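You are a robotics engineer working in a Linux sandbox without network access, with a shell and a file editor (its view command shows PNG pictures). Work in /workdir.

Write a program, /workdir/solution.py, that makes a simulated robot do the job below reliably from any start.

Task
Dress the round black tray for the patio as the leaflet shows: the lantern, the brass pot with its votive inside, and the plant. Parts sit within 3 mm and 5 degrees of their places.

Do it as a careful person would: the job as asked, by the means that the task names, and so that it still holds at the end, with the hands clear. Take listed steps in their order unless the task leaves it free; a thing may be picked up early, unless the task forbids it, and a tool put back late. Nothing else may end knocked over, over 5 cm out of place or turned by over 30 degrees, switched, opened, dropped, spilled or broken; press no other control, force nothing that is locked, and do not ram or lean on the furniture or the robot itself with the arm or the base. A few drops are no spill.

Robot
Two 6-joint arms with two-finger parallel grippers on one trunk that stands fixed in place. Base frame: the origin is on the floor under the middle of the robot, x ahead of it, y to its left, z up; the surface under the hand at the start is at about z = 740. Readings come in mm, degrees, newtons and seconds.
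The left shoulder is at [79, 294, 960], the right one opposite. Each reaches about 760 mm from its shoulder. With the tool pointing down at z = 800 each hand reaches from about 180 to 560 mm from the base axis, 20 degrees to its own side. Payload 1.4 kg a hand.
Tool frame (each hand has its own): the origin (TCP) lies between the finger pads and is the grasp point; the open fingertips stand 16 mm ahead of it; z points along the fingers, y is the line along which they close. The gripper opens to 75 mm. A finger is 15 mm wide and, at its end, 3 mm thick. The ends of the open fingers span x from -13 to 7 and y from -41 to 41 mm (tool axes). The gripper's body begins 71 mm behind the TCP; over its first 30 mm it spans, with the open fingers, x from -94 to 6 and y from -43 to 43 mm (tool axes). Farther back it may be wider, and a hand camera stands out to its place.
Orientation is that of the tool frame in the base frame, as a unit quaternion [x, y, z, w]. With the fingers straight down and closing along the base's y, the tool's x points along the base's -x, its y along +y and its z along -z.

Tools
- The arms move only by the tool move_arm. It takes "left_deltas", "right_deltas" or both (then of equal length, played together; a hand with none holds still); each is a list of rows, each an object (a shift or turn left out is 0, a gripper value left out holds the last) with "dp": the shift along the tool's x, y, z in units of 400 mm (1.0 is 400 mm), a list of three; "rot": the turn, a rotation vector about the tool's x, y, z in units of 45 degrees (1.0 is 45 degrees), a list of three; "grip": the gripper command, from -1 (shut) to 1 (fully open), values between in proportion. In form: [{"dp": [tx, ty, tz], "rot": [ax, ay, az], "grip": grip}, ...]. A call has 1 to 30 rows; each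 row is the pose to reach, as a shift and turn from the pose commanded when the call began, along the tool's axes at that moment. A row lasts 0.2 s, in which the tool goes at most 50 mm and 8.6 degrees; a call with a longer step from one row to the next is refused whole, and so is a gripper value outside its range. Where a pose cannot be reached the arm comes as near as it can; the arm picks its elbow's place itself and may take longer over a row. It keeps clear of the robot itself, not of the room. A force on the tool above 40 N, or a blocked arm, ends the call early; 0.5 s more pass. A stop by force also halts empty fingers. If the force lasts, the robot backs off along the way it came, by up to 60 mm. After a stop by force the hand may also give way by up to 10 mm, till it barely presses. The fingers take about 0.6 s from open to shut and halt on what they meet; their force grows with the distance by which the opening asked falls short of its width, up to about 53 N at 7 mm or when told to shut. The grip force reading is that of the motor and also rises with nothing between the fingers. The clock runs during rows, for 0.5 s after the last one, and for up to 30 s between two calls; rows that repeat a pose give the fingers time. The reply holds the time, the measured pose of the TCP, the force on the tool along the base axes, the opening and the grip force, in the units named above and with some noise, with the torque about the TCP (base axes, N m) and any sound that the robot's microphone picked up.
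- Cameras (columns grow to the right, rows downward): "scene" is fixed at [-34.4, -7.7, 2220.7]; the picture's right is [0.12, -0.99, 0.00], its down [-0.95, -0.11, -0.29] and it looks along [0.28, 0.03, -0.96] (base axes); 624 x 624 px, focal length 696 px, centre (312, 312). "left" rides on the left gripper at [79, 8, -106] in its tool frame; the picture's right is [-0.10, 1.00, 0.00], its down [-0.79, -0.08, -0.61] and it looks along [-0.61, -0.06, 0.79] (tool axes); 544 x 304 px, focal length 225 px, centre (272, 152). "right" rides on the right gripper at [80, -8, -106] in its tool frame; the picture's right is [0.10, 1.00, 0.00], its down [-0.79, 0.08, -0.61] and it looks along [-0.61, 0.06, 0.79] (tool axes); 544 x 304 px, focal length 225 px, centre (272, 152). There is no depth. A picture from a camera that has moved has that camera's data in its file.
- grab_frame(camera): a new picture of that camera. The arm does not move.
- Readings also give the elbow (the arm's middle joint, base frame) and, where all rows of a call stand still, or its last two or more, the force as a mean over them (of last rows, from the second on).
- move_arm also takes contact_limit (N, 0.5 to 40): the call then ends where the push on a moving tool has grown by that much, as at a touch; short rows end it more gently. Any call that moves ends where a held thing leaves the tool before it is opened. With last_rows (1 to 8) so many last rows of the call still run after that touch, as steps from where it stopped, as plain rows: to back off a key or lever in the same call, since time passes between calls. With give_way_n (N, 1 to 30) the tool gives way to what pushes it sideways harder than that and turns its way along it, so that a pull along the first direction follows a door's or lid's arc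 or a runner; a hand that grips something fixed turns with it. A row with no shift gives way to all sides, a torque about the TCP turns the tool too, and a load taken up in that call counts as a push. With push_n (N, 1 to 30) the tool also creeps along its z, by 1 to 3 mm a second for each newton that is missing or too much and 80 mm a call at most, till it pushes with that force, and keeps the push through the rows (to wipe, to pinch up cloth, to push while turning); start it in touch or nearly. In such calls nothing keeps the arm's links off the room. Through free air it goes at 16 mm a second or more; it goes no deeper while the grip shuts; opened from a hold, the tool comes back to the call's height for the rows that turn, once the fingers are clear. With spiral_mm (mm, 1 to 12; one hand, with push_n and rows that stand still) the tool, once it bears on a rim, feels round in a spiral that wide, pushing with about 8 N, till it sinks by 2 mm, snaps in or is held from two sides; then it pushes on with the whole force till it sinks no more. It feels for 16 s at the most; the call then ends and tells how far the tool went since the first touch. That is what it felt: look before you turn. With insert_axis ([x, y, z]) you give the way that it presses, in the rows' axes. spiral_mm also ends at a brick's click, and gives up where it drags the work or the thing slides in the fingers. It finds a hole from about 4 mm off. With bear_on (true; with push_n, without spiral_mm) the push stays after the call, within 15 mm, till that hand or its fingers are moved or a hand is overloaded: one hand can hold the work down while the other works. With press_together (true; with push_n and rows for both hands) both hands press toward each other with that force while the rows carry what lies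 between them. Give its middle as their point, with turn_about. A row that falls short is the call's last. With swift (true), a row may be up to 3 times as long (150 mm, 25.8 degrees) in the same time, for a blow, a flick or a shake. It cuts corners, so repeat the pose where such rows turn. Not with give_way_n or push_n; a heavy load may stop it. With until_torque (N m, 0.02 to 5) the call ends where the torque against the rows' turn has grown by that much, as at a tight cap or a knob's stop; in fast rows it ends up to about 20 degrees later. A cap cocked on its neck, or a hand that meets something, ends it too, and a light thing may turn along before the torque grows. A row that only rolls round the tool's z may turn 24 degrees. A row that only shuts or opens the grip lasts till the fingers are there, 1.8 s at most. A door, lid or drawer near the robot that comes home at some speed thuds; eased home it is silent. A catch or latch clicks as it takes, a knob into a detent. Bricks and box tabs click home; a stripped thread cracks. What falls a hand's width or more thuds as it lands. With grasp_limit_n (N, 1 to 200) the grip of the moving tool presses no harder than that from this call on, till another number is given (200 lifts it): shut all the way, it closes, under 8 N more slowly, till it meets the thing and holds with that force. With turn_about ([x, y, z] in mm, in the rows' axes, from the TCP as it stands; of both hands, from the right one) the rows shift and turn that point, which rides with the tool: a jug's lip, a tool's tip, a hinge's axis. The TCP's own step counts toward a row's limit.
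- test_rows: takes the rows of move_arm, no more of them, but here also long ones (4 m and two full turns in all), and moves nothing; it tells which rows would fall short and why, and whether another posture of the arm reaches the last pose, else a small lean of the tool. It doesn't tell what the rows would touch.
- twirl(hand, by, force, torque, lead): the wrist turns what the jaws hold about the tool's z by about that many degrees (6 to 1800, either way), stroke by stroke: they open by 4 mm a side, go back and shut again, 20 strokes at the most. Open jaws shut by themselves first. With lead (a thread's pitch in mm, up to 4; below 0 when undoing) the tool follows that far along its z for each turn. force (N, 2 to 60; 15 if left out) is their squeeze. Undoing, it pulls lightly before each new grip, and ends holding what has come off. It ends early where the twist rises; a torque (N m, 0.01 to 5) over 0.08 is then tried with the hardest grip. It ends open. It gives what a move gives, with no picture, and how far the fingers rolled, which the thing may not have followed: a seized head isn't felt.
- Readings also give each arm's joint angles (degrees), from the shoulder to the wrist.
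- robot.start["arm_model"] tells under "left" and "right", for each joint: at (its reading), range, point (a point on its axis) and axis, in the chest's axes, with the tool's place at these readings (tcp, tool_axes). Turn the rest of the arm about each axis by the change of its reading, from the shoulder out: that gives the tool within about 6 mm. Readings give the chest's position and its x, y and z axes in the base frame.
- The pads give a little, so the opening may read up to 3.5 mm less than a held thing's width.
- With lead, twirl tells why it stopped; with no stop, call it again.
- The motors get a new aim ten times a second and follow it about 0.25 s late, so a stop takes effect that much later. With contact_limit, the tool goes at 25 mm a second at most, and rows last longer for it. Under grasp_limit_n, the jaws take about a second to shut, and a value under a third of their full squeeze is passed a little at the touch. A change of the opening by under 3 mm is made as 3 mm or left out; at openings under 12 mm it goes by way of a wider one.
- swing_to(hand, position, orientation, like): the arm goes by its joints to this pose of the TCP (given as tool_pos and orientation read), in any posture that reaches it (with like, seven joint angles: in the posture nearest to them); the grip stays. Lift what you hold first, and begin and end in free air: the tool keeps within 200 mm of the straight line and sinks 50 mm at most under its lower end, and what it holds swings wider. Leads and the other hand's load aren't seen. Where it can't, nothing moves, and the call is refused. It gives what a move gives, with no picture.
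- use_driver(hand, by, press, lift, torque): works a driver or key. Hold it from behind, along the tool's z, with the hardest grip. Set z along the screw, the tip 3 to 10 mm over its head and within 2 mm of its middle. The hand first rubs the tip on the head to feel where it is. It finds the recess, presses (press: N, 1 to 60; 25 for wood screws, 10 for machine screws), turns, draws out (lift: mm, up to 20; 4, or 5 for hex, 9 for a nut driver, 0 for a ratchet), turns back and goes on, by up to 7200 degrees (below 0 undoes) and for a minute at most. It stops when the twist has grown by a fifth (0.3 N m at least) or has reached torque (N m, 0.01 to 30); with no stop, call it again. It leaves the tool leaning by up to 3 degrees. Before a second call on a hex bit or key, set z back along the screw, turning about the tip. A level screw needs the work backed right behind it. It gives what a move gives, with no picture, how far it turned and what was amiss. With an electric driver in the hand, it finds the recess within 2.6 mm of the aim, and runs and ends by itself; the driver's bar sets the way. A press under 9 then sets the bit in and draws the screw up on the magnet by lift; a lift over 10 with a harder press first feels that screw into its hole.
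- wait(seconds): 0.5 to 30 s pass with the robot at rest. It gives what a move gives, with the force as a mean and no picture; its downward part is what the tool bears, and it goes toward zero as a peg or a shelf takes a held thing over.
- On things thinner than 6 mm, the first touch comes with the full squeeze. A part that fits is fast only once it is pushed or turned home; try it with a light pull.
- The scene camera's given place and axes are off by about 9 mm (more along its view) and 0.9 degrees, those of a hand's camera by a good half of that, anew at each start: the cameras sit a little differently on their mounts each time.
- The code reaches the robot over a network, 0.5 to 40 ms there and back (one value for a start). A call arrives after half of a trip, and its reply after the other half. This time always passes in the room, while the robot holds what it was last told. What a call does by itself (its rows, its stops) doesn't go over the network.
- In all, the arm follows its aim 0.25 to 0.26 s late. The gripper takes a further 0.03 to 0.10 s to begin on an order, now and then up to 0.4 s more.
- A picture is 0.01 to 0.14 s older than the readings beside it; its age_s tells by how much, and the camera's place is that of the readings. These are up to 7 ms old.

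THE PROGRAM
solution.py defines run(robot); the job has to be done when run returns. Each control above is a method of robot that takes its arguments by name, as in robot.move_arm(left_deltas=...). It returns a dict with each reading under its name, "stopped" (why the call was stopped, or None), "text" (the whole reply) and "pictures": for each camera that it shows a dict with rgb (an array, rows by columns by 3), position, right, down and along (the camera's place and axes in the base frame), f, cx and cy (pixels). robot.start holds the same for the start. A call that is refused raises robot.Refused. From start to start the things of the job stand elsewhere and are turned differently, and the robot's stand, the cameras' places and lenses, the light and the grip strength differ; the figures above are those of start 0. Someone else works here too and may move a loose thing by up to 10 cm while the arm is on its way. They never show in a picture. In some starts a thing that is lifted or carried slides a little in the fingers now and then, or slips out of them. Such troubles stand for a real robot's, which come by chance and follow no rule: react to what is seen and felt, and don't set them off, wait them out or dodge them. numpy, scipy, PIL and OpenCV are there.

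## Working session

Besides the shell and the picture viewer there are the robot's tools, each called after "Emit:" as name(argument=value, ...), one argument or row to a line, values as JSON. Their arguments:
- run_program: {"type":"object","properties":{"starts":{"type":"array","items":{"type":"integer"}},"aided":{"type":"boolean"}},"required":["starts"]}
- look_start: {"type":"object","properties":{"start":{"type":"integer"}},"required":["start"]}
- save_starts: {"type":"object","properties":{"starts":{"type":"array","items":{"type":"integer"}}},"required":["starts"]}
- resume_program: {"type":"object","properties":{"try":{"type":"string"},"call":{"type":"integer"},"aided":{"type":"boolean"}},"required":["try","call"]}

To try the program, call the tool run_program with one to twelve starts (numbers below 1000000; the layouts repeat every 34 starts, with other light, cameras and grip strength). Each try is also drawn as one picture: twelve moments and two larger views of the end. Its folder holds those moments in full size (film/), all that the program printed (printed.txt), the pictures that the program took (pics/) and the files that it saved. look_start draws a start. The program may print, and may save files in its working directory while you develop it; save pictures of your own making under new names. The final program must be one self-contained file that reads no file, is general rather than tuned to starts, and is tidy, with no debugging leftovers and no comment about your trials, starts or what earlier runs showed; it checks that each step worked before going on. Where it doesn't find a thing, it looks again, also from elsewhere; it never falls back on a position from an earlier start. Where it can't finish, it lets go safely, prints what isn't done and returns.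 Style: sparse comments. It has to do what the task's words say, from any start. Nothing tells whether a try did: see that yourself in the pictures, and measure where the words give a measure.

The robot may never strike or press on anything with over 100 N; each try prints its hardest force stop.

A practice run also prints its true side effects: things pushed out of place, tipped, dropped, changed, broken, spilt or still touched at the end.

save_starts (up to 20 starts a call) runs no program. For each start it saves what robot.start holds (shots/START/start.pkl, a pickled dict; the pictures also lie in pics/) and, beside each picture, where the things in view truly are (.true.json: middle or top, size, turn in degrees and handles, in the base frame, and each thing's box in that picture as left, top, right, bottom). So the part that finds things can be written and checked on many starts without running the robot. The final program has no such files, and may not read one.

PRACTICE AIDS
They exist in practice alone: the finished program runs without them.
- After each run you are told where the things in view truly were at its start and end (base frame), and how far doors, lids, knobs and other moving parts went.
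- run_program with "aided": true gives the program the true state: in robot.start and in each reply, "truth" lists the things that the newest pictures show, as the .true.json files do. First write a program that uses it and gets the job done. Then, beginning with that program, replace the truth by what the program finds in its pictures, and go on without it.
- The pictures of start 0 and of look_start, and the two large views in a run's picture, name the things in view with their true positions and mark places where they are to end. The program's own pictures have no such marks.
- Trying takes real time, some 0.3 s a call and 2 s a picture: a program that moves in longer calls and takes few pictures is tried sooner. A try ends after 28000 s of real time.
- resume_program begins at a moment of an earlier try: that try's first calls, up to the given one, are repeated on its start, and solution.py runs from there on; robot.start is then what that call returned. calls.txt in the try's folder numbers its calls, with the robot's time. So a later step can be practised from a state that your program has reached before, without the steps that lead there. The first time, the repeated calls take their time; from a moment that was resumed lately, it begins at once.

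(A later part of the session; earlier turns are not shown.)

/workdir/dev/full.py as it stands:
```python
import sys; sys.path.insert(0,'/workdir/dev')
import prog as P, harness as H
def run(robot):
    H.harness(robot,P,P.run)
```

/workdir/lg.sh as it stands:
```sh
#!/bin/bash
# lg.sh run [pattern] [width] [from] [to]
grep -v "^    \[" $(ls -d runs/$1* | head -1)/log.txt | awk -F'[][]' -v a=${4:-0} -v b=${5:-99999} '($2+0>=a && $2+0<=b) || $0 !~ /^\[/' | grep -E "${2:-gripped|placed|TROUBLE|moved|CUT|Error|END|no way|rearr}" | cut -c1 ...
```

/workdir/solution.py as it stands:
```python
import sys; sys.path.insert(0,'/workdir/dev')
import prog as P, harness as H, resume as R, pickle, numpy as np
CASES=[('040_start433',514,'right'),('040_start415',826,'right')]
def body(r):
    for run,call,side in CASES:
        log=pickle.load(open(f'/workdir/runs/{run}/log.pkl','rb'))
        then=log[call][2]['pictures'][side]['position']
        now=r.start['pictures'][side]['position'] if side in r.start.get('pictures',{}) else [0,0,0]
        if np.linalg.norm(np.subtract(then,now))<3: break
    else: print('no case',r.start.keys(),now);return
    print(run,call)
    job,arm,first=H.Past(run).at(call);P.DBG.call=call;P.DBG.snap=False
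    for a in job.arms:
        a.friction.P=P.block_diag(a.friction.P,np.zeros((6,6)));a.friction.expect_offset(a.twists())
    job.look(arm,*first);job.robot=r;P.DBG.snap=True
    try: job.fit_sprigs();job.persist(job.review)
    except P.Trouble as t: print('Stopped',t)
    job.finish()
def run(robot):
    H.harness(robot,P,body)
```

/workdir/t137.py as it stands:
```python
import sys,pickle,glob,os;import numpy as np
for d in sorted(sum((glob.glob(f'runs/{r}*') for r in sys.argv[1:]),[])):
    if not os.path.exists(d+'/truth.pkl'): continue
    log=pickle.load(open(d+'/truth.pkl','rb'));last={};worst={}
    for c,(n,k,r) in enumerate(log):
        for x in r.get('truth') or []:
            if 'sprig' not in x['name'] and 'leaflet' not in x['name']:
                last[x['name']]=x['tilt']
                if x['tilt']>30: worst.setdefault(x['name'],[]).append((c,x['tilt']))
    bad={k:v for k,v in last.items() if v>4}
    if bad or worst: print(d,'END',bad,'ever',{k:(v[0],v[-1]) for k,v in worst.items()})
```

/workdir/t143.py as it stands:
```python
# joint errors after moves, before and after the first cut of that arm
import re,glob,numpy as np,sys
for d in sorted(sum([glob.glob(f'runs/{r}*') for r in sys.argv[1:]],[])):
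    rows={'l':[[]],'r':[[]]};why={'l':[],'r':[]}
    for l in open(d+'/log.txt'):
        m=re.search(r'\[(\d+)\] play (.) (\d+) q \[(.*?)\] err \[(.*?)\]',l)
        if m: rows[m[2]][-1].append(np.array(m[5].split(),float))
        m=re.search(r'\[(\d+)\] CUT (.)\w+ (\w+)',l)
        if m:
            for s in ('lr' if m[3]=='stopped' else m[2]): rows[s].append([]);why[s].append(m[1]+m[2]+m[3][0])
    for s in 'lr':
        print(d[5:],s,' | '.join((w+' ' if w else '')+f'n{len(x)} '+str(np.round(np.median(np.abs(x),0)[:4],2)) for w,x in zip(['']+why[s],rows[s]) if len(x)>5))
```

```bash
cd /workdir; for r in 041 042; do ./lg.sh $r 'TROUBLE|CUT|placed|rearr'; grep "play r" runs/$r*/log.txt | head -8 | cut -c1-130; done; python t143.py 041 042; grep -h turned runs/04[12]*/log.txt | awk '{print int($3)}' | sort -n | uniq -c
```

```text
[533] rearrange 1.64 37 False
[607] placed sprig
[612] rearrange 4.25 7 False
[682] placed sprig
    [515] play r 7 q [ -1.68  46.94  46.92  62.3  -10.99 -62.7 ] err [-0.04 -4.97  5.96 -4.39  0.11 -0.13] way [ 1 -1 -1  1  0  1]
    [516] play r 14 q [ -5.6   30.37  84.08  41.39  24.2  -90.5 ] err [-0.08 -1.01  0.7   0.18 -0.46 -0.24] way [-1  1  1  1  1 -1
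    [518] play r 9 q [  1.83  21.    89.8   42.5    7.01 -64.2 ] err [-0.04 -0.94 -0.38  0.19  0.11 -0.39] way [ 1 -1 -1  1 -1  1]
    [520] play r 8 q [ -4.44  28.55  87.88  29.07  -9.5  -65.41] err [-0.   -0.16 -0.04 -0.13  0.16 -0.49] way [-1  1 -1 -1 -1 -1]
    [522] play r 9 q [ -9.19  32.4   78.4   52.6  -23.   -66.4 ] err [ 0.21  0.07 -0.46 -0.03 -0.11  0.28] way [-1  1 -1  1 -1 -1]
    [524] play r 11 q [  7.08  18.72  90.4   63.19  -8.21 -34.1 ] err [ 0.11 -0.1   0.51 -0.39 -0.45 -0.09] way [ 1 -1  1  1  1  1
    [526] play r 8 q [ -4.67  10.92 105.35  67.34 -18.49 -35.3 ] err [ 0.14 -0.41  0.29 -0.04 -0.06  0.28] way [-1 -1  1  1 -1 -1]
    [528] play r 11 q [-35.2   15.59  98.79  66.39 -18.41 -67.2 ] err [-0.22  0.08 -0.24 -0.21 -0.44 -0.04] way [-1  1 -1  1 -1 -1
[845] rearrange 1.71 37 False
[918] placed sprig
[923] rearrange 2.87 37 False
[992] placed sprig
    [827] play r 6 q [  8.14  55.84  36.02  52.5   21.21 -65.4 ] err [ 0.1  -1.13  2.03 -1.73 -0.04  0.06] way [ 0  1 -1  1  0  0]
    [828] play r 8 q [  7.42  47.78  53.71  43.42  21.61 -65.9 ] err [ 0.33  0.64 -0.98  0.23 -0.17 -0.15] way [-1 -1  1 -1  1 -1]
    [830] play r 10 q [ 25.47  50.41  48.82  48.42 -11.01 -63.7 ] err [ 0.03 -1.28  2.06 -1.21 -0.03  0.32] way [ 1  1 -1  1 -1  1
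    [832] play r 8 q [ 11.94  47.6   53.89  46.09 -10.89 -64.4 ] err [-0.38  0.12 -0.96  0.07  0.06 -0.24] way [-1  1 -1  1  1 -1]
    [834] play r 8 q [ 13.08  40.03  64.59  61.58 -24.5  -64.8 ] err [ 0.08 -0.15  0.59 -0.91 -0.2   0.36] way [ 1 -1  1  1 -1 -1]
    [836] play r 9 q [ 34.32  31.79  73.3   62.21 -15.89 -58.7 ] err [ 0.11 -0.14  1.15 -1.22 -0.01  0.08] way [ 1  1 -1  1  1  1]
    [838] play r 9 q [ 29.22  11.68 100.07  67.29 -16.9  -50.5 ] err [-0.17 -0.01 -0.   -0.23 -0.01  0.16] way [-1 -1  1  1  1  1]
    [840] play r 8 q [ 13.2    3.91 110.81  69.8  -18.59 -62.6 ] err [ 0.19 -0.39  0.27 -0.2  -0.18  0.48] way [-1 -1  1  1 -1 -1]
041_start433 l n10 [0.29 0.16 0.18 0.18]
041_start433 r n68 [0.11 0.12 0.16 0.18]
042_start415 l n10 [0.19 0.23 0.17 0.15]
042_start415 r n67 [0.1  0.17 0.24 0.36]
     18 0
      5 1
```

```bash
cd /workdir; rm -rf tmp/src_043; cp -r src tmp/src_043; python build.py dev
```

```text
(no output)
```

Emit:
run_program(
  starts=[408,409,410,411,413,414,416,419,427,431],
  aided=true,
)

```text
start 408: the program ran to its end; ended at 1165 s after 638 calls; force stops 0; side effects: none; picture: runs/043_start408/film.png
truly, at the start (base frame, mm): round tray middle [345.0, 45.0, 750.0], turned -90.0 degrees; lantern base middle [237.0, 296.0, 754.0], turned -89.0 degrees; battery candle middle [556.0, 370.0, 785.0], turned -37.0 degrees; lattice sleeve middle [396.0, 442.0, 815.0], turned -142.0 degrees; lantern lid middle [202.0, 462.0, 761.0], turned -90.0 degrees; brass pot middle [224.0, -193.0, 771.0], turned 2.0 degrees; scented votive middle [367.0, 277.0, 762.0], turned 28.0 degrees; pot lid middle [239.0, -432.0, 762.0], turned -163.0 degrees; round planter middle [368.0, -211.0, 789.0], turned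 -20.0 degrees; boxwood sprig middle [595.0, -375.0, 763.0], turned 6.0 degrees; boxwood sprig middle [574.0, -221.0, 762.0], turned 127.0 degrees; boxwood sprig middle [203.0, -292.0, 762.0], turned 39.0 degrees; boxwood sprig middle [528.0, -315.0, 763.0], turned -135.0 degrees; sprig block middle [410.0, -360.0, 760.0], turned -90.0 degrees; tray leaflet middle [675.0, 59.0, 873.0], turned -91.0 degrees
truly, at the end (base frame, mm): round tray middle [345.0, 45.0, 750.0], turned -90.0 degrees; lantern base middle [414.0, 94.0, 759.0], turned -29.0 degrees; lattice sleeve middle [414.0, 94.0, 827.0], turned 167.0 degrees; lantern lid middle [413.0, 94.0, 916.0], turned 170.0 degrees; brass pot middle [268.0, 81.0, 776.0], turned -1.0 degrees; pot lid middle [268.0, 80.0, 822.0], turned -44.0 degrees; round planter middle [352.0, -40.0, 794.0], turned 0.0 degrees; boxwood sprig middle [378.0, -67.0, 858.0], turned 111.0 degrees; boxwood sprig middle [327.0, -64.0, 858.0], turned 145.0 degrees; boxwood sprig middle [377.0, -15.0, 858.0], turned 141.0 degrees; boxwood sprig middle [329.0, -15.0, 858.0], turned 127.0 degrees; face panel middle [280.0, -620.0, 756.0], turned -90.0 degrees; panel rest middle [280.0, -620.0, 746.0], turned -90.0 degrees; time plate middle [320.0, 695.0, 758.0], turned -90.0 degrees; day plate middle [385.0, 670.0, 758.0], turned -90.0 degrees; sprig block middle [410.0, -360.0, 760.0], turned -90.0 degrees
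The tray is dressed.

start 409: the program ran to its end; ended at 1319 s after 731 calls; force stops 0; side effects: none; picture: runs/043_start409/film.png
truly, at the start (base frame, mm): round tray middle [443.0, 54.0, 750.0], turned -91.0 degrees; lantern base middle [298.0, 307.0, 754.0], turned -91.0 degrees; battery candle middle [500.0, 277.0, 785.0], turned 44.0 degrees; lattice sleeve middle [545.0, 404.0, 815.0], turned -59.0 degrees; lantern lid middle [286.0, 465.0, 761.0], turned -88.0 degrees; brass pot middle [299.0, -192.0, 771.0], turned 88.0 degrees; scented votive middle [426.0, 396.0, 762.0], turned -7.0 degrees; pot lid middle [300.0, -413.0, 762.0], turned 165.0 degrees; round planter middle [691.0, -277.0, 789.0], turned 142.0 degrees; boxwood sprig middle [447.0, -246.0, 762.0], turned 108.0 degrees; boxwood sprig middle [536.0, -154.0, 762.0], turned -86.0 degrees; boxwood sprig middle [430.0, -465.0, 762.0], turned 116.0 degrees; boxwood sprig middle [656.0, -465.0, 762.0], turned -139.0 degrees; face panel middle [330.0, -620.0, 756.0], turned -90.0 degrees; panel rest middle [330.0, -620.0, 746.0], turned -90.0 degrees; sprig block middle [460.0, -360.0, 760.0], turned -90.0 degrees
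truly, at the end (base frame, mm): round tray middle [443.0, 54.0, 750.0], turned -91.0 degrees; lantern base middle [513.0, 102.0, 759.0], turned -131.0 degrees; lattice sleeve middle [513.0, 102.0, 827.0], turned -94.0 degrees; lantern lid middle [513.0, 102.0, 916.0], turned -158.0 degrees; brass pot middle [367.0, 90.0, 776.0], turned 118.0 degrees; pot lid middle [367.0, 90.0, 822.0], turned -126.0 degrees; round planter middle [450.0, -31.0, 794.0], turned 180.0 degrees; boxwood sprig middle [476.0, -8.0, 858.0], turned 115.0 degrees; boxwood sprig middle [475.0, -55.0, 858.0], turned 175.0 degrees; boxwood sprig middle [425.0, -55.0, 858.0], turned -61.0 degrees; boxwood sprig middle [427.0, -5.0, 858.0], turned 128.0 degrees; face panel middle [330.0, -620.0, 756.0], turned -90.0 degrees; panel rest middle [330.0, -620.0, 746.0], turned -90.0 degrees; time plate middle [370.0, 695.0, 758.0], turned -90.0 degrees; day plate middle [435.0, 670.0, 758.0], turned -90.0 degrees
The tray is dressed.

start 410: the program ran to its end; ended at 1173 s after 640 calls; force stops 0; side effects: none; picture: runs/043_start410/film.png
truly, at the start (base frame, mm): round tray middle [338.0, -26.0, 750.0], turned 0.0 degrees; lantern base middle [239.0, 254.0, 754.0], turned -97.0 degrees; battery candle middle [402.0, 330.0, 785.0], turned -40.0 degrees; lattice sleeve middle [569.0, 349.0, 815.0], turned -143.0 degrees; lantern lid middle [283.0, 460.0, 761.0], turned -152.0 degrees; brass pot middle [244.0, -311.0, 771.0], turned 26.0 degrees; scented votive middle [376.0, 192.0, 762.0], turned 18.0 degrees; pot lid middle [209.0, -465.0, 762.0], turned -172.0 degrees; round planter middle [405.0, -260.0, 789.0], turned -90.0 degrees; boxwood sprig middle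 [568.0, -281.0, 762.0], turned 34.0 degrees; boxwood sprig middle [532.0, -402.0, 762.0], turned -136.0 degrees; boxwood sprig middle [334.0, -510.0, 763.0], turned 1.0 degrees; boxwood sprig middle [529.0, -506.0, 762.0], turned -91.0 degrees; sprig block middle [410.0, -410.0, 760.0], turned -90.0 degrees; tray leaflet middle [672.0, -2.0, 873.0], turned -89.0 degrees
truly, at the end (base frame, mm): round tray middle [338.0, -26.0, 750.0], turned 0.0 degrees; lantern base middle [407.0, 24.0, 759.0], turned -77.0 degrees; lattice sleeve middle [408.0, 23.0, 827.0], turned 172.0 degrees; lantern lid middle [408.0, 23.0, 916.0], turned 128.0 degrees; brass pot middle [262.0, 9.0, 776.0], turned 50.0 degrees; pot lid middle [261.0, 9.0, 822.0], turned -16.0 degrees; round planter middle [346.0, -111.0, 794.0], turned -90.0 degrees; boxwood sprig middle [371.0, -135.0, 858.0], turned 123.0 degrees; boxwood sprig middle [323.0, -138.0, 858.0], turned 145.0 degrees; boxwood sprig middle [372.0, -85.0, 858.0], turned 145.0 degrees; boxwood sprig middle [323.0, -85.0, 858.0], turned 106.0 degrees; face panel middle [280.0, -670.0, 756.0], turned -90.0 degrees; panel rest middle [280.0, -670.0, 746.0], turned -90.0 degrees; time plate middle [320.0, 645.0, 758.0], turned -90.0 degrees; day plate middle [385.0, 620.0, 758.0], turned -90.0 degrees; sprig block middle [410.0, -410.0, 760.0], turned -90.0 degrees
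The tray is dressed.

start 411: the program ran to its end; ended at 1312 s after 719 calls; force stops 0; side effects: none; picture: runs/043_start411/film.png
truly, at the start (base frame, mm): round tray middle [431.0, 102.0, 750.0], turned -91.0 degrees; lantern base middle [422.0, 347.0, 754.0], turned -91.0 degrees; battery candle middle [538.0, 385.0, 785.0], turned -35.0 degrees; lattice sleeve middle [488.0, 507.0, 815.0], turned -89.0 degrees; lantern lid middle [315.0, 521.0, 761.0], turned -94.0 degrees; brass pot middle [326.0, -154.0, 771.0], turned -113.0 degrees; scented votive middle [649.0, 435.0, 762.0], turned 28.0 degrees; pot lid middle [312.0, -298.0, 762.0], turned -82.0 degrees; round planter middle [493.0, -150.0, 789.0], turned 109.0 degrees; boxwood sprig middle [773.0, -304.0, 763.0], turned 23.0 degrees; boxwood sprig middle [671.0, -106.0, 765.0], turned 164.0 degrees; boxwood sprig middle [468.0, -412.0, 762.0], turned -97.0 degrees; boxwood sprig middle [327.0, -405.0, 762.0], turned -15.0 degrees; face panel middle [380.0, -570.0, 756.0], turned -90.0 degrees; panel rest middle [380.0, -570.0, 746.0], turned -90.0 degrees; time plate middle [420.0, 745.0, 758.0], turned -90.0 degrees
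truly, at the end (base frame, mm): round tray middle [431.0, 102.0, 750.0], turned -91.0 degrees; lantern base middle [501.0, 151.0, 759.0], turned -121.0 degrees; battery candle middle [500.0, 151.0, 797.0], turned -68.0 degrees; lattice sleeve middle [500.0, 151.0, 827.0], turned -133.0 degrees; lantern lid middle [499.0, 151.0, 916.0], turned -155.0 degrees; brass pot middle [353.0, 139.0, 776.0], turned -78.0 degrees; pot lid middle [354.0, 138.0, 822.0], turned -13.0 degrees; round planter middle [439.0, 17.0, 794.0], turned 90.0 degrees; boxwood sprig middle [413.0, -9.0, 858.0], turned -64.0 degrees; boxwood sprig middle [415.0, 41.0, 858.0], turned 156.0 degrees; boxwood sprig middle [465.0, -6.0, 858.0], turned 144.0 degrees; boxwood sprig middle [465.0, 41.0, 858.0], turned 65.0 degrees; face panel middle [380.0, -570.0, 756.0], turned -90.0 degrees; panel rest middle [380.0, -570.0, 746.0], turned -90.0 degrees
The tray is dressed.

start 413: the program ran to its end; ended at 1132 s after 615 calls; force stops 0; side effects: none; picture: runs/043_start413/film.png
truly, at the start (base frame, mm): round tray middle [433.0, 90.0, 750.0], turned -90.0 degrees; lantern base middle [356.0, 339.0, 754.0], turned -94.0 degrees; battery candle middle [496.0, 315.0, 785.0], turned -86.0 degrees; lattice sleeve middle [577.0, 528.0, 815.0], turned 129.0 degrees; lantern lid middle [351.0, 501.0, 761.0], turned -75.0 degrees; brass pot middle [367.0, -156.0, 771.0], turned 106.0 degrees; scented votive middle [565.0, 300.0, 762.0], turned 104.0 degrees; pot lid middle [349.0, -294.0, 762.0], turned -90.0 degrees; round planter middle [505.0, -160.0, 789.0], turned -90.0 degrees; boxwood sprig middle [743.0, -167.0, 762.0], turned 40.0 degrees; boxwood sprig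 middle [664.0, -319.0, 762.0], turned -68.0 degrees; boxwood sprig middle [361.0, -408.0, 762.0], turned 43.0 degrees; boxwood sprig middle [612.0, -155.0, 762.0], turned 4.0 degrees; face panel middle [380.0, -570.0, 756.0], turned -90.0 degrees; panel rest middle [380.0, -570.0, 746.0], turned -90.0 degrees; sprig block middle [510.0, -310.0, 760.0], turned -90.0 degrees
truly, at the end (base frame, mm): round tray middle [433.0, 90.0, 750.0], turned -90.0 degrees; lantern base middle [501.0, 139.0, 759.0], turned -126.0 degrees; lattice sleeve middle [502.0, 139.0, 827.0], turned 96.0 degrees; lantern lid middle [502.0, 140.0, 916.0], turned -124.0 degrees; brass pot middle [356.0, 125.0, 776.0], turned 132.0 degrees; pot lid middle [355.0, 125.0, 822.0], turned -39.0 degrees; round planter middle [442.0, 6.0, 794.0], turned -89.0 degrees; boxwood sprig middle [418.0, -18.0, 858.0], turned 55.0 degrees; boxwood sprig middle [415.0, 29.0, 858.0], turned 95.0 degrees; boxwood sprig middle [468.0, -17.0, 858.0], turned 146.0 degrees; boxwood sprig middle [467.0, 31.0, 858.0], turned 119.0 degrees; face panel middle [380.0, -570.0, 756.0], turned -90.0 degrees; panel rest middle [380.0, -570.0, 746.0], turned -90.0 degrees
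The tray is dressed.

start 414: the program ran to its end; ended at 1179 s after 667 calls; force stops 0; side effects: none; picture: runs/043_start414/film.png
truly, at the start (base frame, mm): round tray middle [351.0, 7.0, 750.0], turned -88.0 degrees; lantern base middle [275.0, 256.0, 754.0], turned -92.0 degrees; battery candle middle [359.0, 456.0, 785.0], turned -98.0 degrees; lattice sleeve middle [425.0, 356.0, 815.0], turned -91.0 degrees; lantern lid middle [219.0, 402.0, 761.0], turned -99.0 degrees; brass pot middle [215.0, -257.0, 771.0], turned -107.0 degrees; scented votive middle [541.0, 225.0, 762.0], turned -168.0 degrees; pot lid middle [253.0, -406.0, 762.0], turned -93.0 degrees; round planter middle [416.0, -257.0, 789.0], turned -30.0 degrees; boxwood sprig middle [300.0, -510.0, 762.0], turned 46.0 degrees; boxwood sprig middle [518.0, -344.0, 763.0], turned 51.0 degrees; boxwood sprig middle [230.0, -521.0, 762.0], turned -149.0 degrees; boxwood sprig middle [570.0, -478.0, 762.0], turned 104.0 degrees; face panel middle [272.0, -687.0, 756.0], turned -91.0 degrees; panel rest middle [272.0, -687.0, 746.0], turned -91.0 degrees; day plate middle [385.0, 620.0, 758.0], turned -90.0 degrees
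truly, at the end (base frame, mm): round tray middle [351.0, 7.0, 750.0], turned -88.0 degrees; lantern base middle [421.0, 55.0, 759.0], turned -91.0 degrees; lattice sleeve middle [421.0, 54.0, 827.0], turned -138.0 degrees; lantern lid middle [420.0, 55.0, 916.0], turned 87.0 degrees; brass pot middle [274.0, 42.0, 776.0], turned -99.0 degrees; pot lid middle [273.0, 42.0, 822.0], turned 17.0 degrees; round planter middle [359.0, -78.0, 794.0], turned 0.0 degrees; boxwood sprig middle [383.0, -103.0, 858.0], turned 176.0 degrees; boxwood sprig middle [336.0, -102.0, 858.0], turned 36.0 degrees; boxwood sprig middle [335.0, -53.0, 858.0], turned 92.0 degrees; boxwood sprig middle [383.0, -53.0, 858.0], turned 155.0 degrees; face panel middle [272.0, -687.0, 756.0], turned -91.0 degrees; time plate middle [320.0, 645.0, 758.0], turned -90.0 degrees; panel rest middle [272.0, -687.0, 746.0], turned -91.0 degrees; day plate middle [385.0, 620.0, 758.0], turned -90.0 degrees; sprig block middle [410.0, -410.0, 760.0], turned -90.0 degrees
The tray is dressed.

start 416: the program ran to its end; ended at 1253 s after 711 calls; force stops 0; side effects: none; picture: runs/043_start416/film.png
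truly, at the start (base frame, mm): round tray middle [347.0, 86.0, 750.0], turned -93.0 degrees; lantern base middle [265.0, 357.0, 754.0], turned 155.0 degrees; battery candle middle [426.0, 308.0, 785.0], turned 10.0 degrees; lattice sleeve middle [447.0, 461.0, 815.0], turned -6.0 degrees; lantern lid middle [272.0, 527.0, 761.0], turned 6.0 degrees; brass pot middle [230.0, -182.0, 771.0], turned 148.0 degrees; scented votive middle [553.0, 561.0, 762.0], turned 84.0 degrees; pot lid middle [254.0, -366.0, 762.0], turned -3.0 degrees; round planter middle [405.0, -160.0, 789.0], turned -90.0 degrees; boxwood sprig middle [536.0, -118.0, 763.0], turned 27.0 degrees; boxwood sprig middle [534.0, -339.0, 762.0], turned -142.0 degrees; boxwood sprig middle [565.0, -233.0, 763.0], turned -107.0 degrees; boxwood sprig middle [390.0, -443.0, 763.0], turned -82.0 degrees; sprig block middle [404.0, -342.0, 760.0], turned -92.0 degrees; face panel middle [280.0, -570.0, 756.0], turned -90.0 degrees; panel rest middle [280.0, -570.0, 746.0], turned -90.0 degrees
truly, at the end (base frame, mm): round tray middle [347.0, 86.0, 750.0], turned -93.0 degrees; lantern base middle [417.0, 133.0, 759.0], turned 95.0 degrees; battery candle middle [416.0, 134.0, 797.0], turned -20.0 degrees; lattice sleeve middle [417.0, 134.0, 827.0], turned -57.0 degrees; lantern lid middle [417.0, 134.0, 916.0], turned -64.0 degrees; brass pot middle [270.0, 122.0, 776.0], turned -166.0 degrees; pot lid middle [270.0, 122.0, 822.0], turned 108.0 degrees; round planter middle [355.0, 2.0, 794.0], turned -90.0 degrees; boxwood sprig middle [380.0, 26.0, 858.0], turned 104.0 degrees; boxwood sprig middle [328.0, 24.0, 858.0], turned 94.0 degrees; boxwood sprig middle [377.0, -23.0, 858.0], turned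 24.0 degrees; boxwood sprig middle [331.0, -22.0, 858.0], turned 42.0 degrees; face panel middle [280.0, -570.0, 756.0], turned -90.0 degrees; panel rest middle [280.0, -570.0, 746.0], turned -90.0 degrees; time plate middle [320.0, 745.0, 758.0], turned -90.0 degrees; letterbox hatch middle [420.0, -570.0, 753.0], turned -90.0 degrees
The tray is dressed.

start 419: the program ran to its end; ended at 1216 s after 653 calls; force stops 0; side effects: none; picture: runs/043_start419/film.png
truly, at the start (base frame, mm): round tray middle [359.0, -62.0, 750.0], turned -88.0 degrees; lantern base middle [237.0, 196.0, 754.0], turned -93.0 degrees; battery candle middle [434.0, 166.0, 785.0], turned -3.0 degrees; lattice sleeve middle [512.0, 330.0, 815.0], turned 87.0 degrees; lantern lid middle [341.0, 339.0, 761.0], turned -13.0 degrees; brass pot middle [270.0, -310.0, 771.0], turned -177.0 degrees; scented votive middle [514.0, 151.0, 762.0], turned -72.0 degrees; pot lid middle [242.0, -459.0, 762.0], turned -5.0 degrees; round planter middle [405.0, -310.0, 789.0], turned -90.0 degrees; boxwood sprig middle [503.0, -260.0, 762.0], turned 17.0 degrees; boxwood sprig middle [738.0, -259.0, 762.0], turned -55.0 degrees; boxwood sprig middle [575.0, -555.0, 762.0], turned -171.0 degrees; boxwood sprig middle [466.0, -558.0, 762.0], turned 64.0 degrees; time plate middle [320.0, 595.0, 758.0], turned -90.0 degrees; day plate middle [385.0, 570.0, 758.0], turned -90.0 degrees; sign post middle [450.0, 565.0, 749.0], turned 90.0 degrees
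truly, at the end (base frame, mm): round tray middle [359.0, -62.0, 750.0], turned -88.0 degrees; lantern base middle [430.0, -14.0, 759.0], turned -73.0 degrees; lattice sleeve middle [429.0, -13.0, 827.0], turned 39.0 degrees; lantern lid middle [428.0, -14.0, 916.0], turned -64.0 degrees; brass pot middle [282.0, -25.0, 776.0], turned -79.0 degrees; pot lid middle [283.0, -26.0, 822.0], turned 105.0 degrees; round planter middle [366.0, -148.0, 794.0], turned -90.0 degrees; boxwood sprig middle [391.0, -123.0, 858.0], turned 92.0 degrees; boxwood sprig middle [342.0, -172.0, 858.0], turned 87.0 degrees; boxwood sprig middle [391.0, -172.0, 858.0], turned -180.0 degrees; boxwood sprig middle [342.0, -123.0, 858.0], turned 88.0 degrees; time plate middle [320.0, 595.0, 758.0], turned -90.0 degrees; face panel middle [280.0, -720.0, 756.0], turned -90.0 degrees; panel rest middle [280.0, -720.0, 746.0], turned -90.0 degrees; day plate middle [385.0, 570.0, 758.0], turned -90.0 degrees; sprig block middle [410.0, -460.0, 760.0], turned -90.0 degrees
The tray is dressed.

start 427: the program ran to its end; ended at 1443 s after 800 calls; force stops 0; side effects: none; picture: runs/043_start427/film.png
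truly, at the start (base frame, mm): round tray middle [376.0, 137.0, 750.0], turned -88.0 degrees; lantern base middle [227.0, 402.0, 754.0], turned -90.0 degrees; battery candle middle [364.0, 399.0, 785.0], turned 84.0 degrees; lattice sleeve middle [416.0, 578.0, 815.0], turned 101.0 degrees; lantern lid middle [233.0, 547.0, 761.0], turned 87.0 degrees; brass pot middle [226.0, -106.0, 771.0], turned -89.0 degrees; scented votive middle [444.0, 401.0, 762.0], turned -76.0 degrees; pot lid middle [251.0, -259.0, 762.0], turned -99.0 degrees; round planter middle [405.0, -110.0, 789.0], turned -90.0 degrees; boxwood sprig middle [531.0, -283.0, 763.0], turned -30.0 degrees; boxwood sprig middle [438.0, -219.0, 815.0], turned -94.0 degrees; boxwood sprig middle [624.0, -121.0, 762.0], turned 125.0 degrees; boxwood sprig middle [434.0, -372.0, 763.0], turned -86.0 degrees; face panel middle [280.0, -520.0, 756.0], turned -90.0 degrees; panel rest middle [280.0, -520.0, 746.0], turned -90.0 degrees; letterbox hatch middle [420.0, -520.0, 753.0], turned -90.0 degrees
truly, at the end (base frame, mm): round tray middle [376.0, 137.0, 750.0], turned -88.0 degrees; lantern base middle [447.0, 185.0, 759.0], turned -110.0 degrees; lattice sleeve middle [446.0, 186.0, 827.0], turned 45.0 degrees; lantern lid middle [445.0, 185.0, 916.0], turned 7.0 degrees; brass pot middle [299.0, 174.0, 776.0], turned -39.0 degrees; pot lid middle [299.0, 174.0, 822.0], turned -37.0 degrees; round planter middle [382.0, 52.0, 794.0], turned -90.0 degrees; boxwood sprig middle [407.0, 77.0, 858.0], turned 92.0 degrees; boxwood sprig middle [359.0, 28.0, 858.0], turned -54.0 degrees; boxwood sprig middle [358.0, 77.0, 858.0], turned 93.0 degrees; boxwood sprig middle [408.0, 29.0, 858.0], turned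 83.0 degrees; face panel middle [280.0, -520.0, 756.0], turned -90.0 degrees; panel rest middle [280.0, -520.0, 746.0], turned -90.0 degrees; letterbox hatch middle [420.0, -520.0, 753.0], turned -90.0 degrees; time plate middle [320.0, 795.0, 758.0], turned -90.0 degrees
The tray is dressed.

start 431: the program ran to its end; ended at 1468 s after 836 calls; force stops 0; side effects: none; picture: runs/043_start431/film.png
truly, at the start (base frame, mm): round tray middle [463.0, 62.0, 750.0], turned -90.0 degrees; lantern base middle [364.0, 303.0, 754.0], turned -86.0 degrees; battery candle middle [544.0, 335.0, 785.0], turned -178.0 degrees; lattice sleeve middle [525.0, 452.0, 815.0], turned 117.0 degrees; lantern lid middle [373.0, 442.0, 761.0], turned -84.0 degrees; brass pot middle [341.0, -204.0, 771.0], turned -105.0 degrees; scented votive middle [474.0, 274.0, 762.0], turned 45.0 degrees; pot lid middle [325.0, -348.0, 762.0], turned -95.0 degrees; round planter middle [496.0, -186.0, 789.0], turned -93.0 degrees; boxwood sprig middle [466.0, -466.0, 762.0], turned 83.0 degrees; boxwood sprig middle [782.0, -288.0, 763.0], turned 43.0 degrees; boxwood sprig middle [354.0, -462.0, 762.0], turned -46.0 degrees; boxwood sprig middle [591.0, -344.0, 762.0], turned 169.0 degrees; face panel middle [380.0, -620.0, 756.0], turned -90.0 degrees; panel rest middle [380.0, -620.0, 746.0], turned -90.0 degrees; sprig block middle [506.0, -347.0, 760.0], turned -107.0 degrees
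truly, at the end (base frame, mm): round tray middle [463.0, 62.0, 750.0], turned -90.0 degrees; lantern base middle [533.0, 111.0, 759.0], turned -106.0 degrees; battery candle middle [534.0, 111.0, 797.0], turned 108.0 degrees; lattice sleeve middle [532.0, 111.0, 827.0], turned 78.0 degrees; lantern lid middle [532.0, 110.0, 916.0], turned -124.0 degrees; brass pot middle [386.0, 99.0, 776.0], turned -44.0 degrees; pot lid middle [386.0, 98.0, 822.0], turned -35.0 degrees; round planter middle [472.0, -22.0, 794.0], turned -90.0 degrees; boxwood sprig middle [498.0, -47.0, 858.0], turned -145.0 degrees; boxwood sprig middle [445.0, -49.0, 858.0], turned -118.0 degrees; boxwood sprig middle [496.0, 3.0, 858.0], turned 106.0 degrees; boxwood sprig middle [447.0, 1.0, 858.0], turned 89.0 degrees; face panel middle [380.0, -620.0, 756.0], turned -90.0 degrees; panel rest middle [380.0, -620.0, 746.0], turned -90.0 degrees; time plate middle [420.0, 695.0, 758.0], turned -90.0 degrees
The tray is dressed.
```

```bash
cd /workdir && OMP_NUM_THREADS=1 python t137.py 043 2>&1 | tail -40; ls runs | tail -15
```

```text
runs/043_start408 END {'sign post': 90} ever {'sign post': ((10, 90), (349, 90))}
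runs/043_start409 END {'sign post': 90} ever {'sign post': ((12, 90), (365, 90))}
runs/043_start410 END {'sign post': 90} ever {'sign post': ((11, 90), (306, 90))}
runs/043_start411 END {'sign post': 90} ever {'sign post': ((1, 90), (369, 90))}
runs/043_start413 END {'sign post': 90} ever {'sign post': ((196, 90), (287, 90))}
runs/043_start414 END {'sign post': 90} ever {'sign post': ((1, 90), (666, 90))}
runs/043_start416 END {'sign post': 90} ever {'sign post': ((203, 90), (381, 90))}
runs/043_start419 END {'sign post': 90} ever {'sign post': ((0, 90), (649, 90))}
runs/043_start427 END {'sign post': 90} ever {'sign post': ((216, 90), (492, 90))}
runs/043_start431 END {'sign post': 90} ever {'sign post': ((12, 90), (450, 90))}
040_start430
040_start432
040_start433
041_start433
042_start415
043_start408
043_start409
043_start410
043_start411
043_start413
043_start414
043_start416
043_start419
043_start427
043_start431
```

```bash
cd /workdir && for n in 408 409 410 411 413 414 416 419 427 431; do echo "== $n"; ./lg.sh 043_start$n 'TROUBLE|UNSTACK|CUT|FLIP' 170 | head -12; done
```

```text
== 408
[116] TROUBLE Trouble('the pot is not in its place')
[169] TROUBLE Trouble('the lantern base is not in its place')
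== 409
[77] TROUBLE Trouble('the planter is not in its place')
[130] TROUBLE Trouble('the pot is not in its place')
[651] TROUBLE Trouble('the sprig cannot be made out')
== 410
[244] CUT right stopped in row 11 (right hand): the held thing left the tool; the commanded pose is now the measured one []
[244] TROUBLE Trouble('the right arm was stopped')
== 411
[77] TROUBLE Trouble('the planter is not in its place')
== 413
== 414
[195] CUT left stopped in row 7 (left hand): the held thing left the tool; the commanded pose is now the measured one []
[195] TROUBLE Trouble('the left arm was stopped')
== 416
[135] TROUBLE Trouble('the pot is not in its place')
[629] TROUBLE Trouble('no sprig is within reach')
== 419
[75] TROUBLE Trouble('the planter is not in its place')
== 427
[176] TROUBLE Trouble('the candle is not where it was')
[300] UNSTACK pot
[366] TROUBLE Trouble('the pot is not in its place')
== 431
[76] TROUBLE Trouble('the planter is not in its place')
[198] UNSTACK pot
[249] TROUBLE Trouble('the pot is not in its place')
[664] TROUBLE Trouble('the sprig is not in the fingers')
[665] TROUBLE in recovery the right arm cannot reach that far
```

```bash
cd /workdir && python build.py final && wc solution.py && grep -n -i -E 'dbg|truth|debug|open\(|pickle|TODO' solution.py | head; python -m pyflakes solution.py 2>&1 | head; cp solution.py tmp/solution_044.py; grep -c '#' solution.py; head -60 solution.py
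```

```text
  2390  15660 123433 solution.py
python3.13: No module named pyflakes
16
"""Dress the patio tray as its leaflet shows.

Both arms calibrate themselves from their hand cameras while they work: one Kalman filter holds
the arms' errors and the poses of all parts, and is fed by the parts' outlines in the pictures.
Lengths are in mm, angles in radians, poses are 4 x 4 matrices.
"""
import contextlib
import functools
import itertools

import cv2
import numpy as np
from scipy.linalg import block_diag
from scipy.spatial.transform import Rotation

RAD = np.pi / 180
TABLE = 740.
X, Y, Z = 0, 1, 2
UP = np.array([0, 0, 1.])
norm = np.linalg.norm


class Trouble(Exception):
    """A step did not work out."""


# ---------------------------------------------------------------- poses

def spin(axis, angle):
    angle = np.asarray(angle, float)
    i, j = (axis + 1) % 3, (axis + 2) % 3
    T = np.tile(np.eye(4), angle.shape + (1, 1))
    T[..., i, i] = T[..., j, j] = np.cos(angle)
    T[..., j, i] = np.sin(angle)
    T[..., i, j] = -T[..., j, i]
    return T


def shift(x=0., y=0., z=0.):
    p = np.stack(np.broadcast_arrays(x, y, z), -1)
    T = np.tile(np.eye(4), p.shape[:-1] + (1, 1))
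    T[..., :3, 3] = p
    return T


def pose(R, p):
    T = np.tile(np.eye(4), np.broadcast_shapes(np.shape(R)[:-2], np.shape(p)[:-1]) + (1, 1))
    T[..., :3, :3], T[..., :3, 3] = R, p
    return T


def inverse(T):
    R = T[..., :3, :3].swapaxes(-1, -2)
    return pose(R, -(R @ T[..., :3, 3:])[..., 0])


def carry(T, points):
    return points @ T[..., :3, :3].swapaxes(-1, -2) + T[..., None, :3, 3]
```

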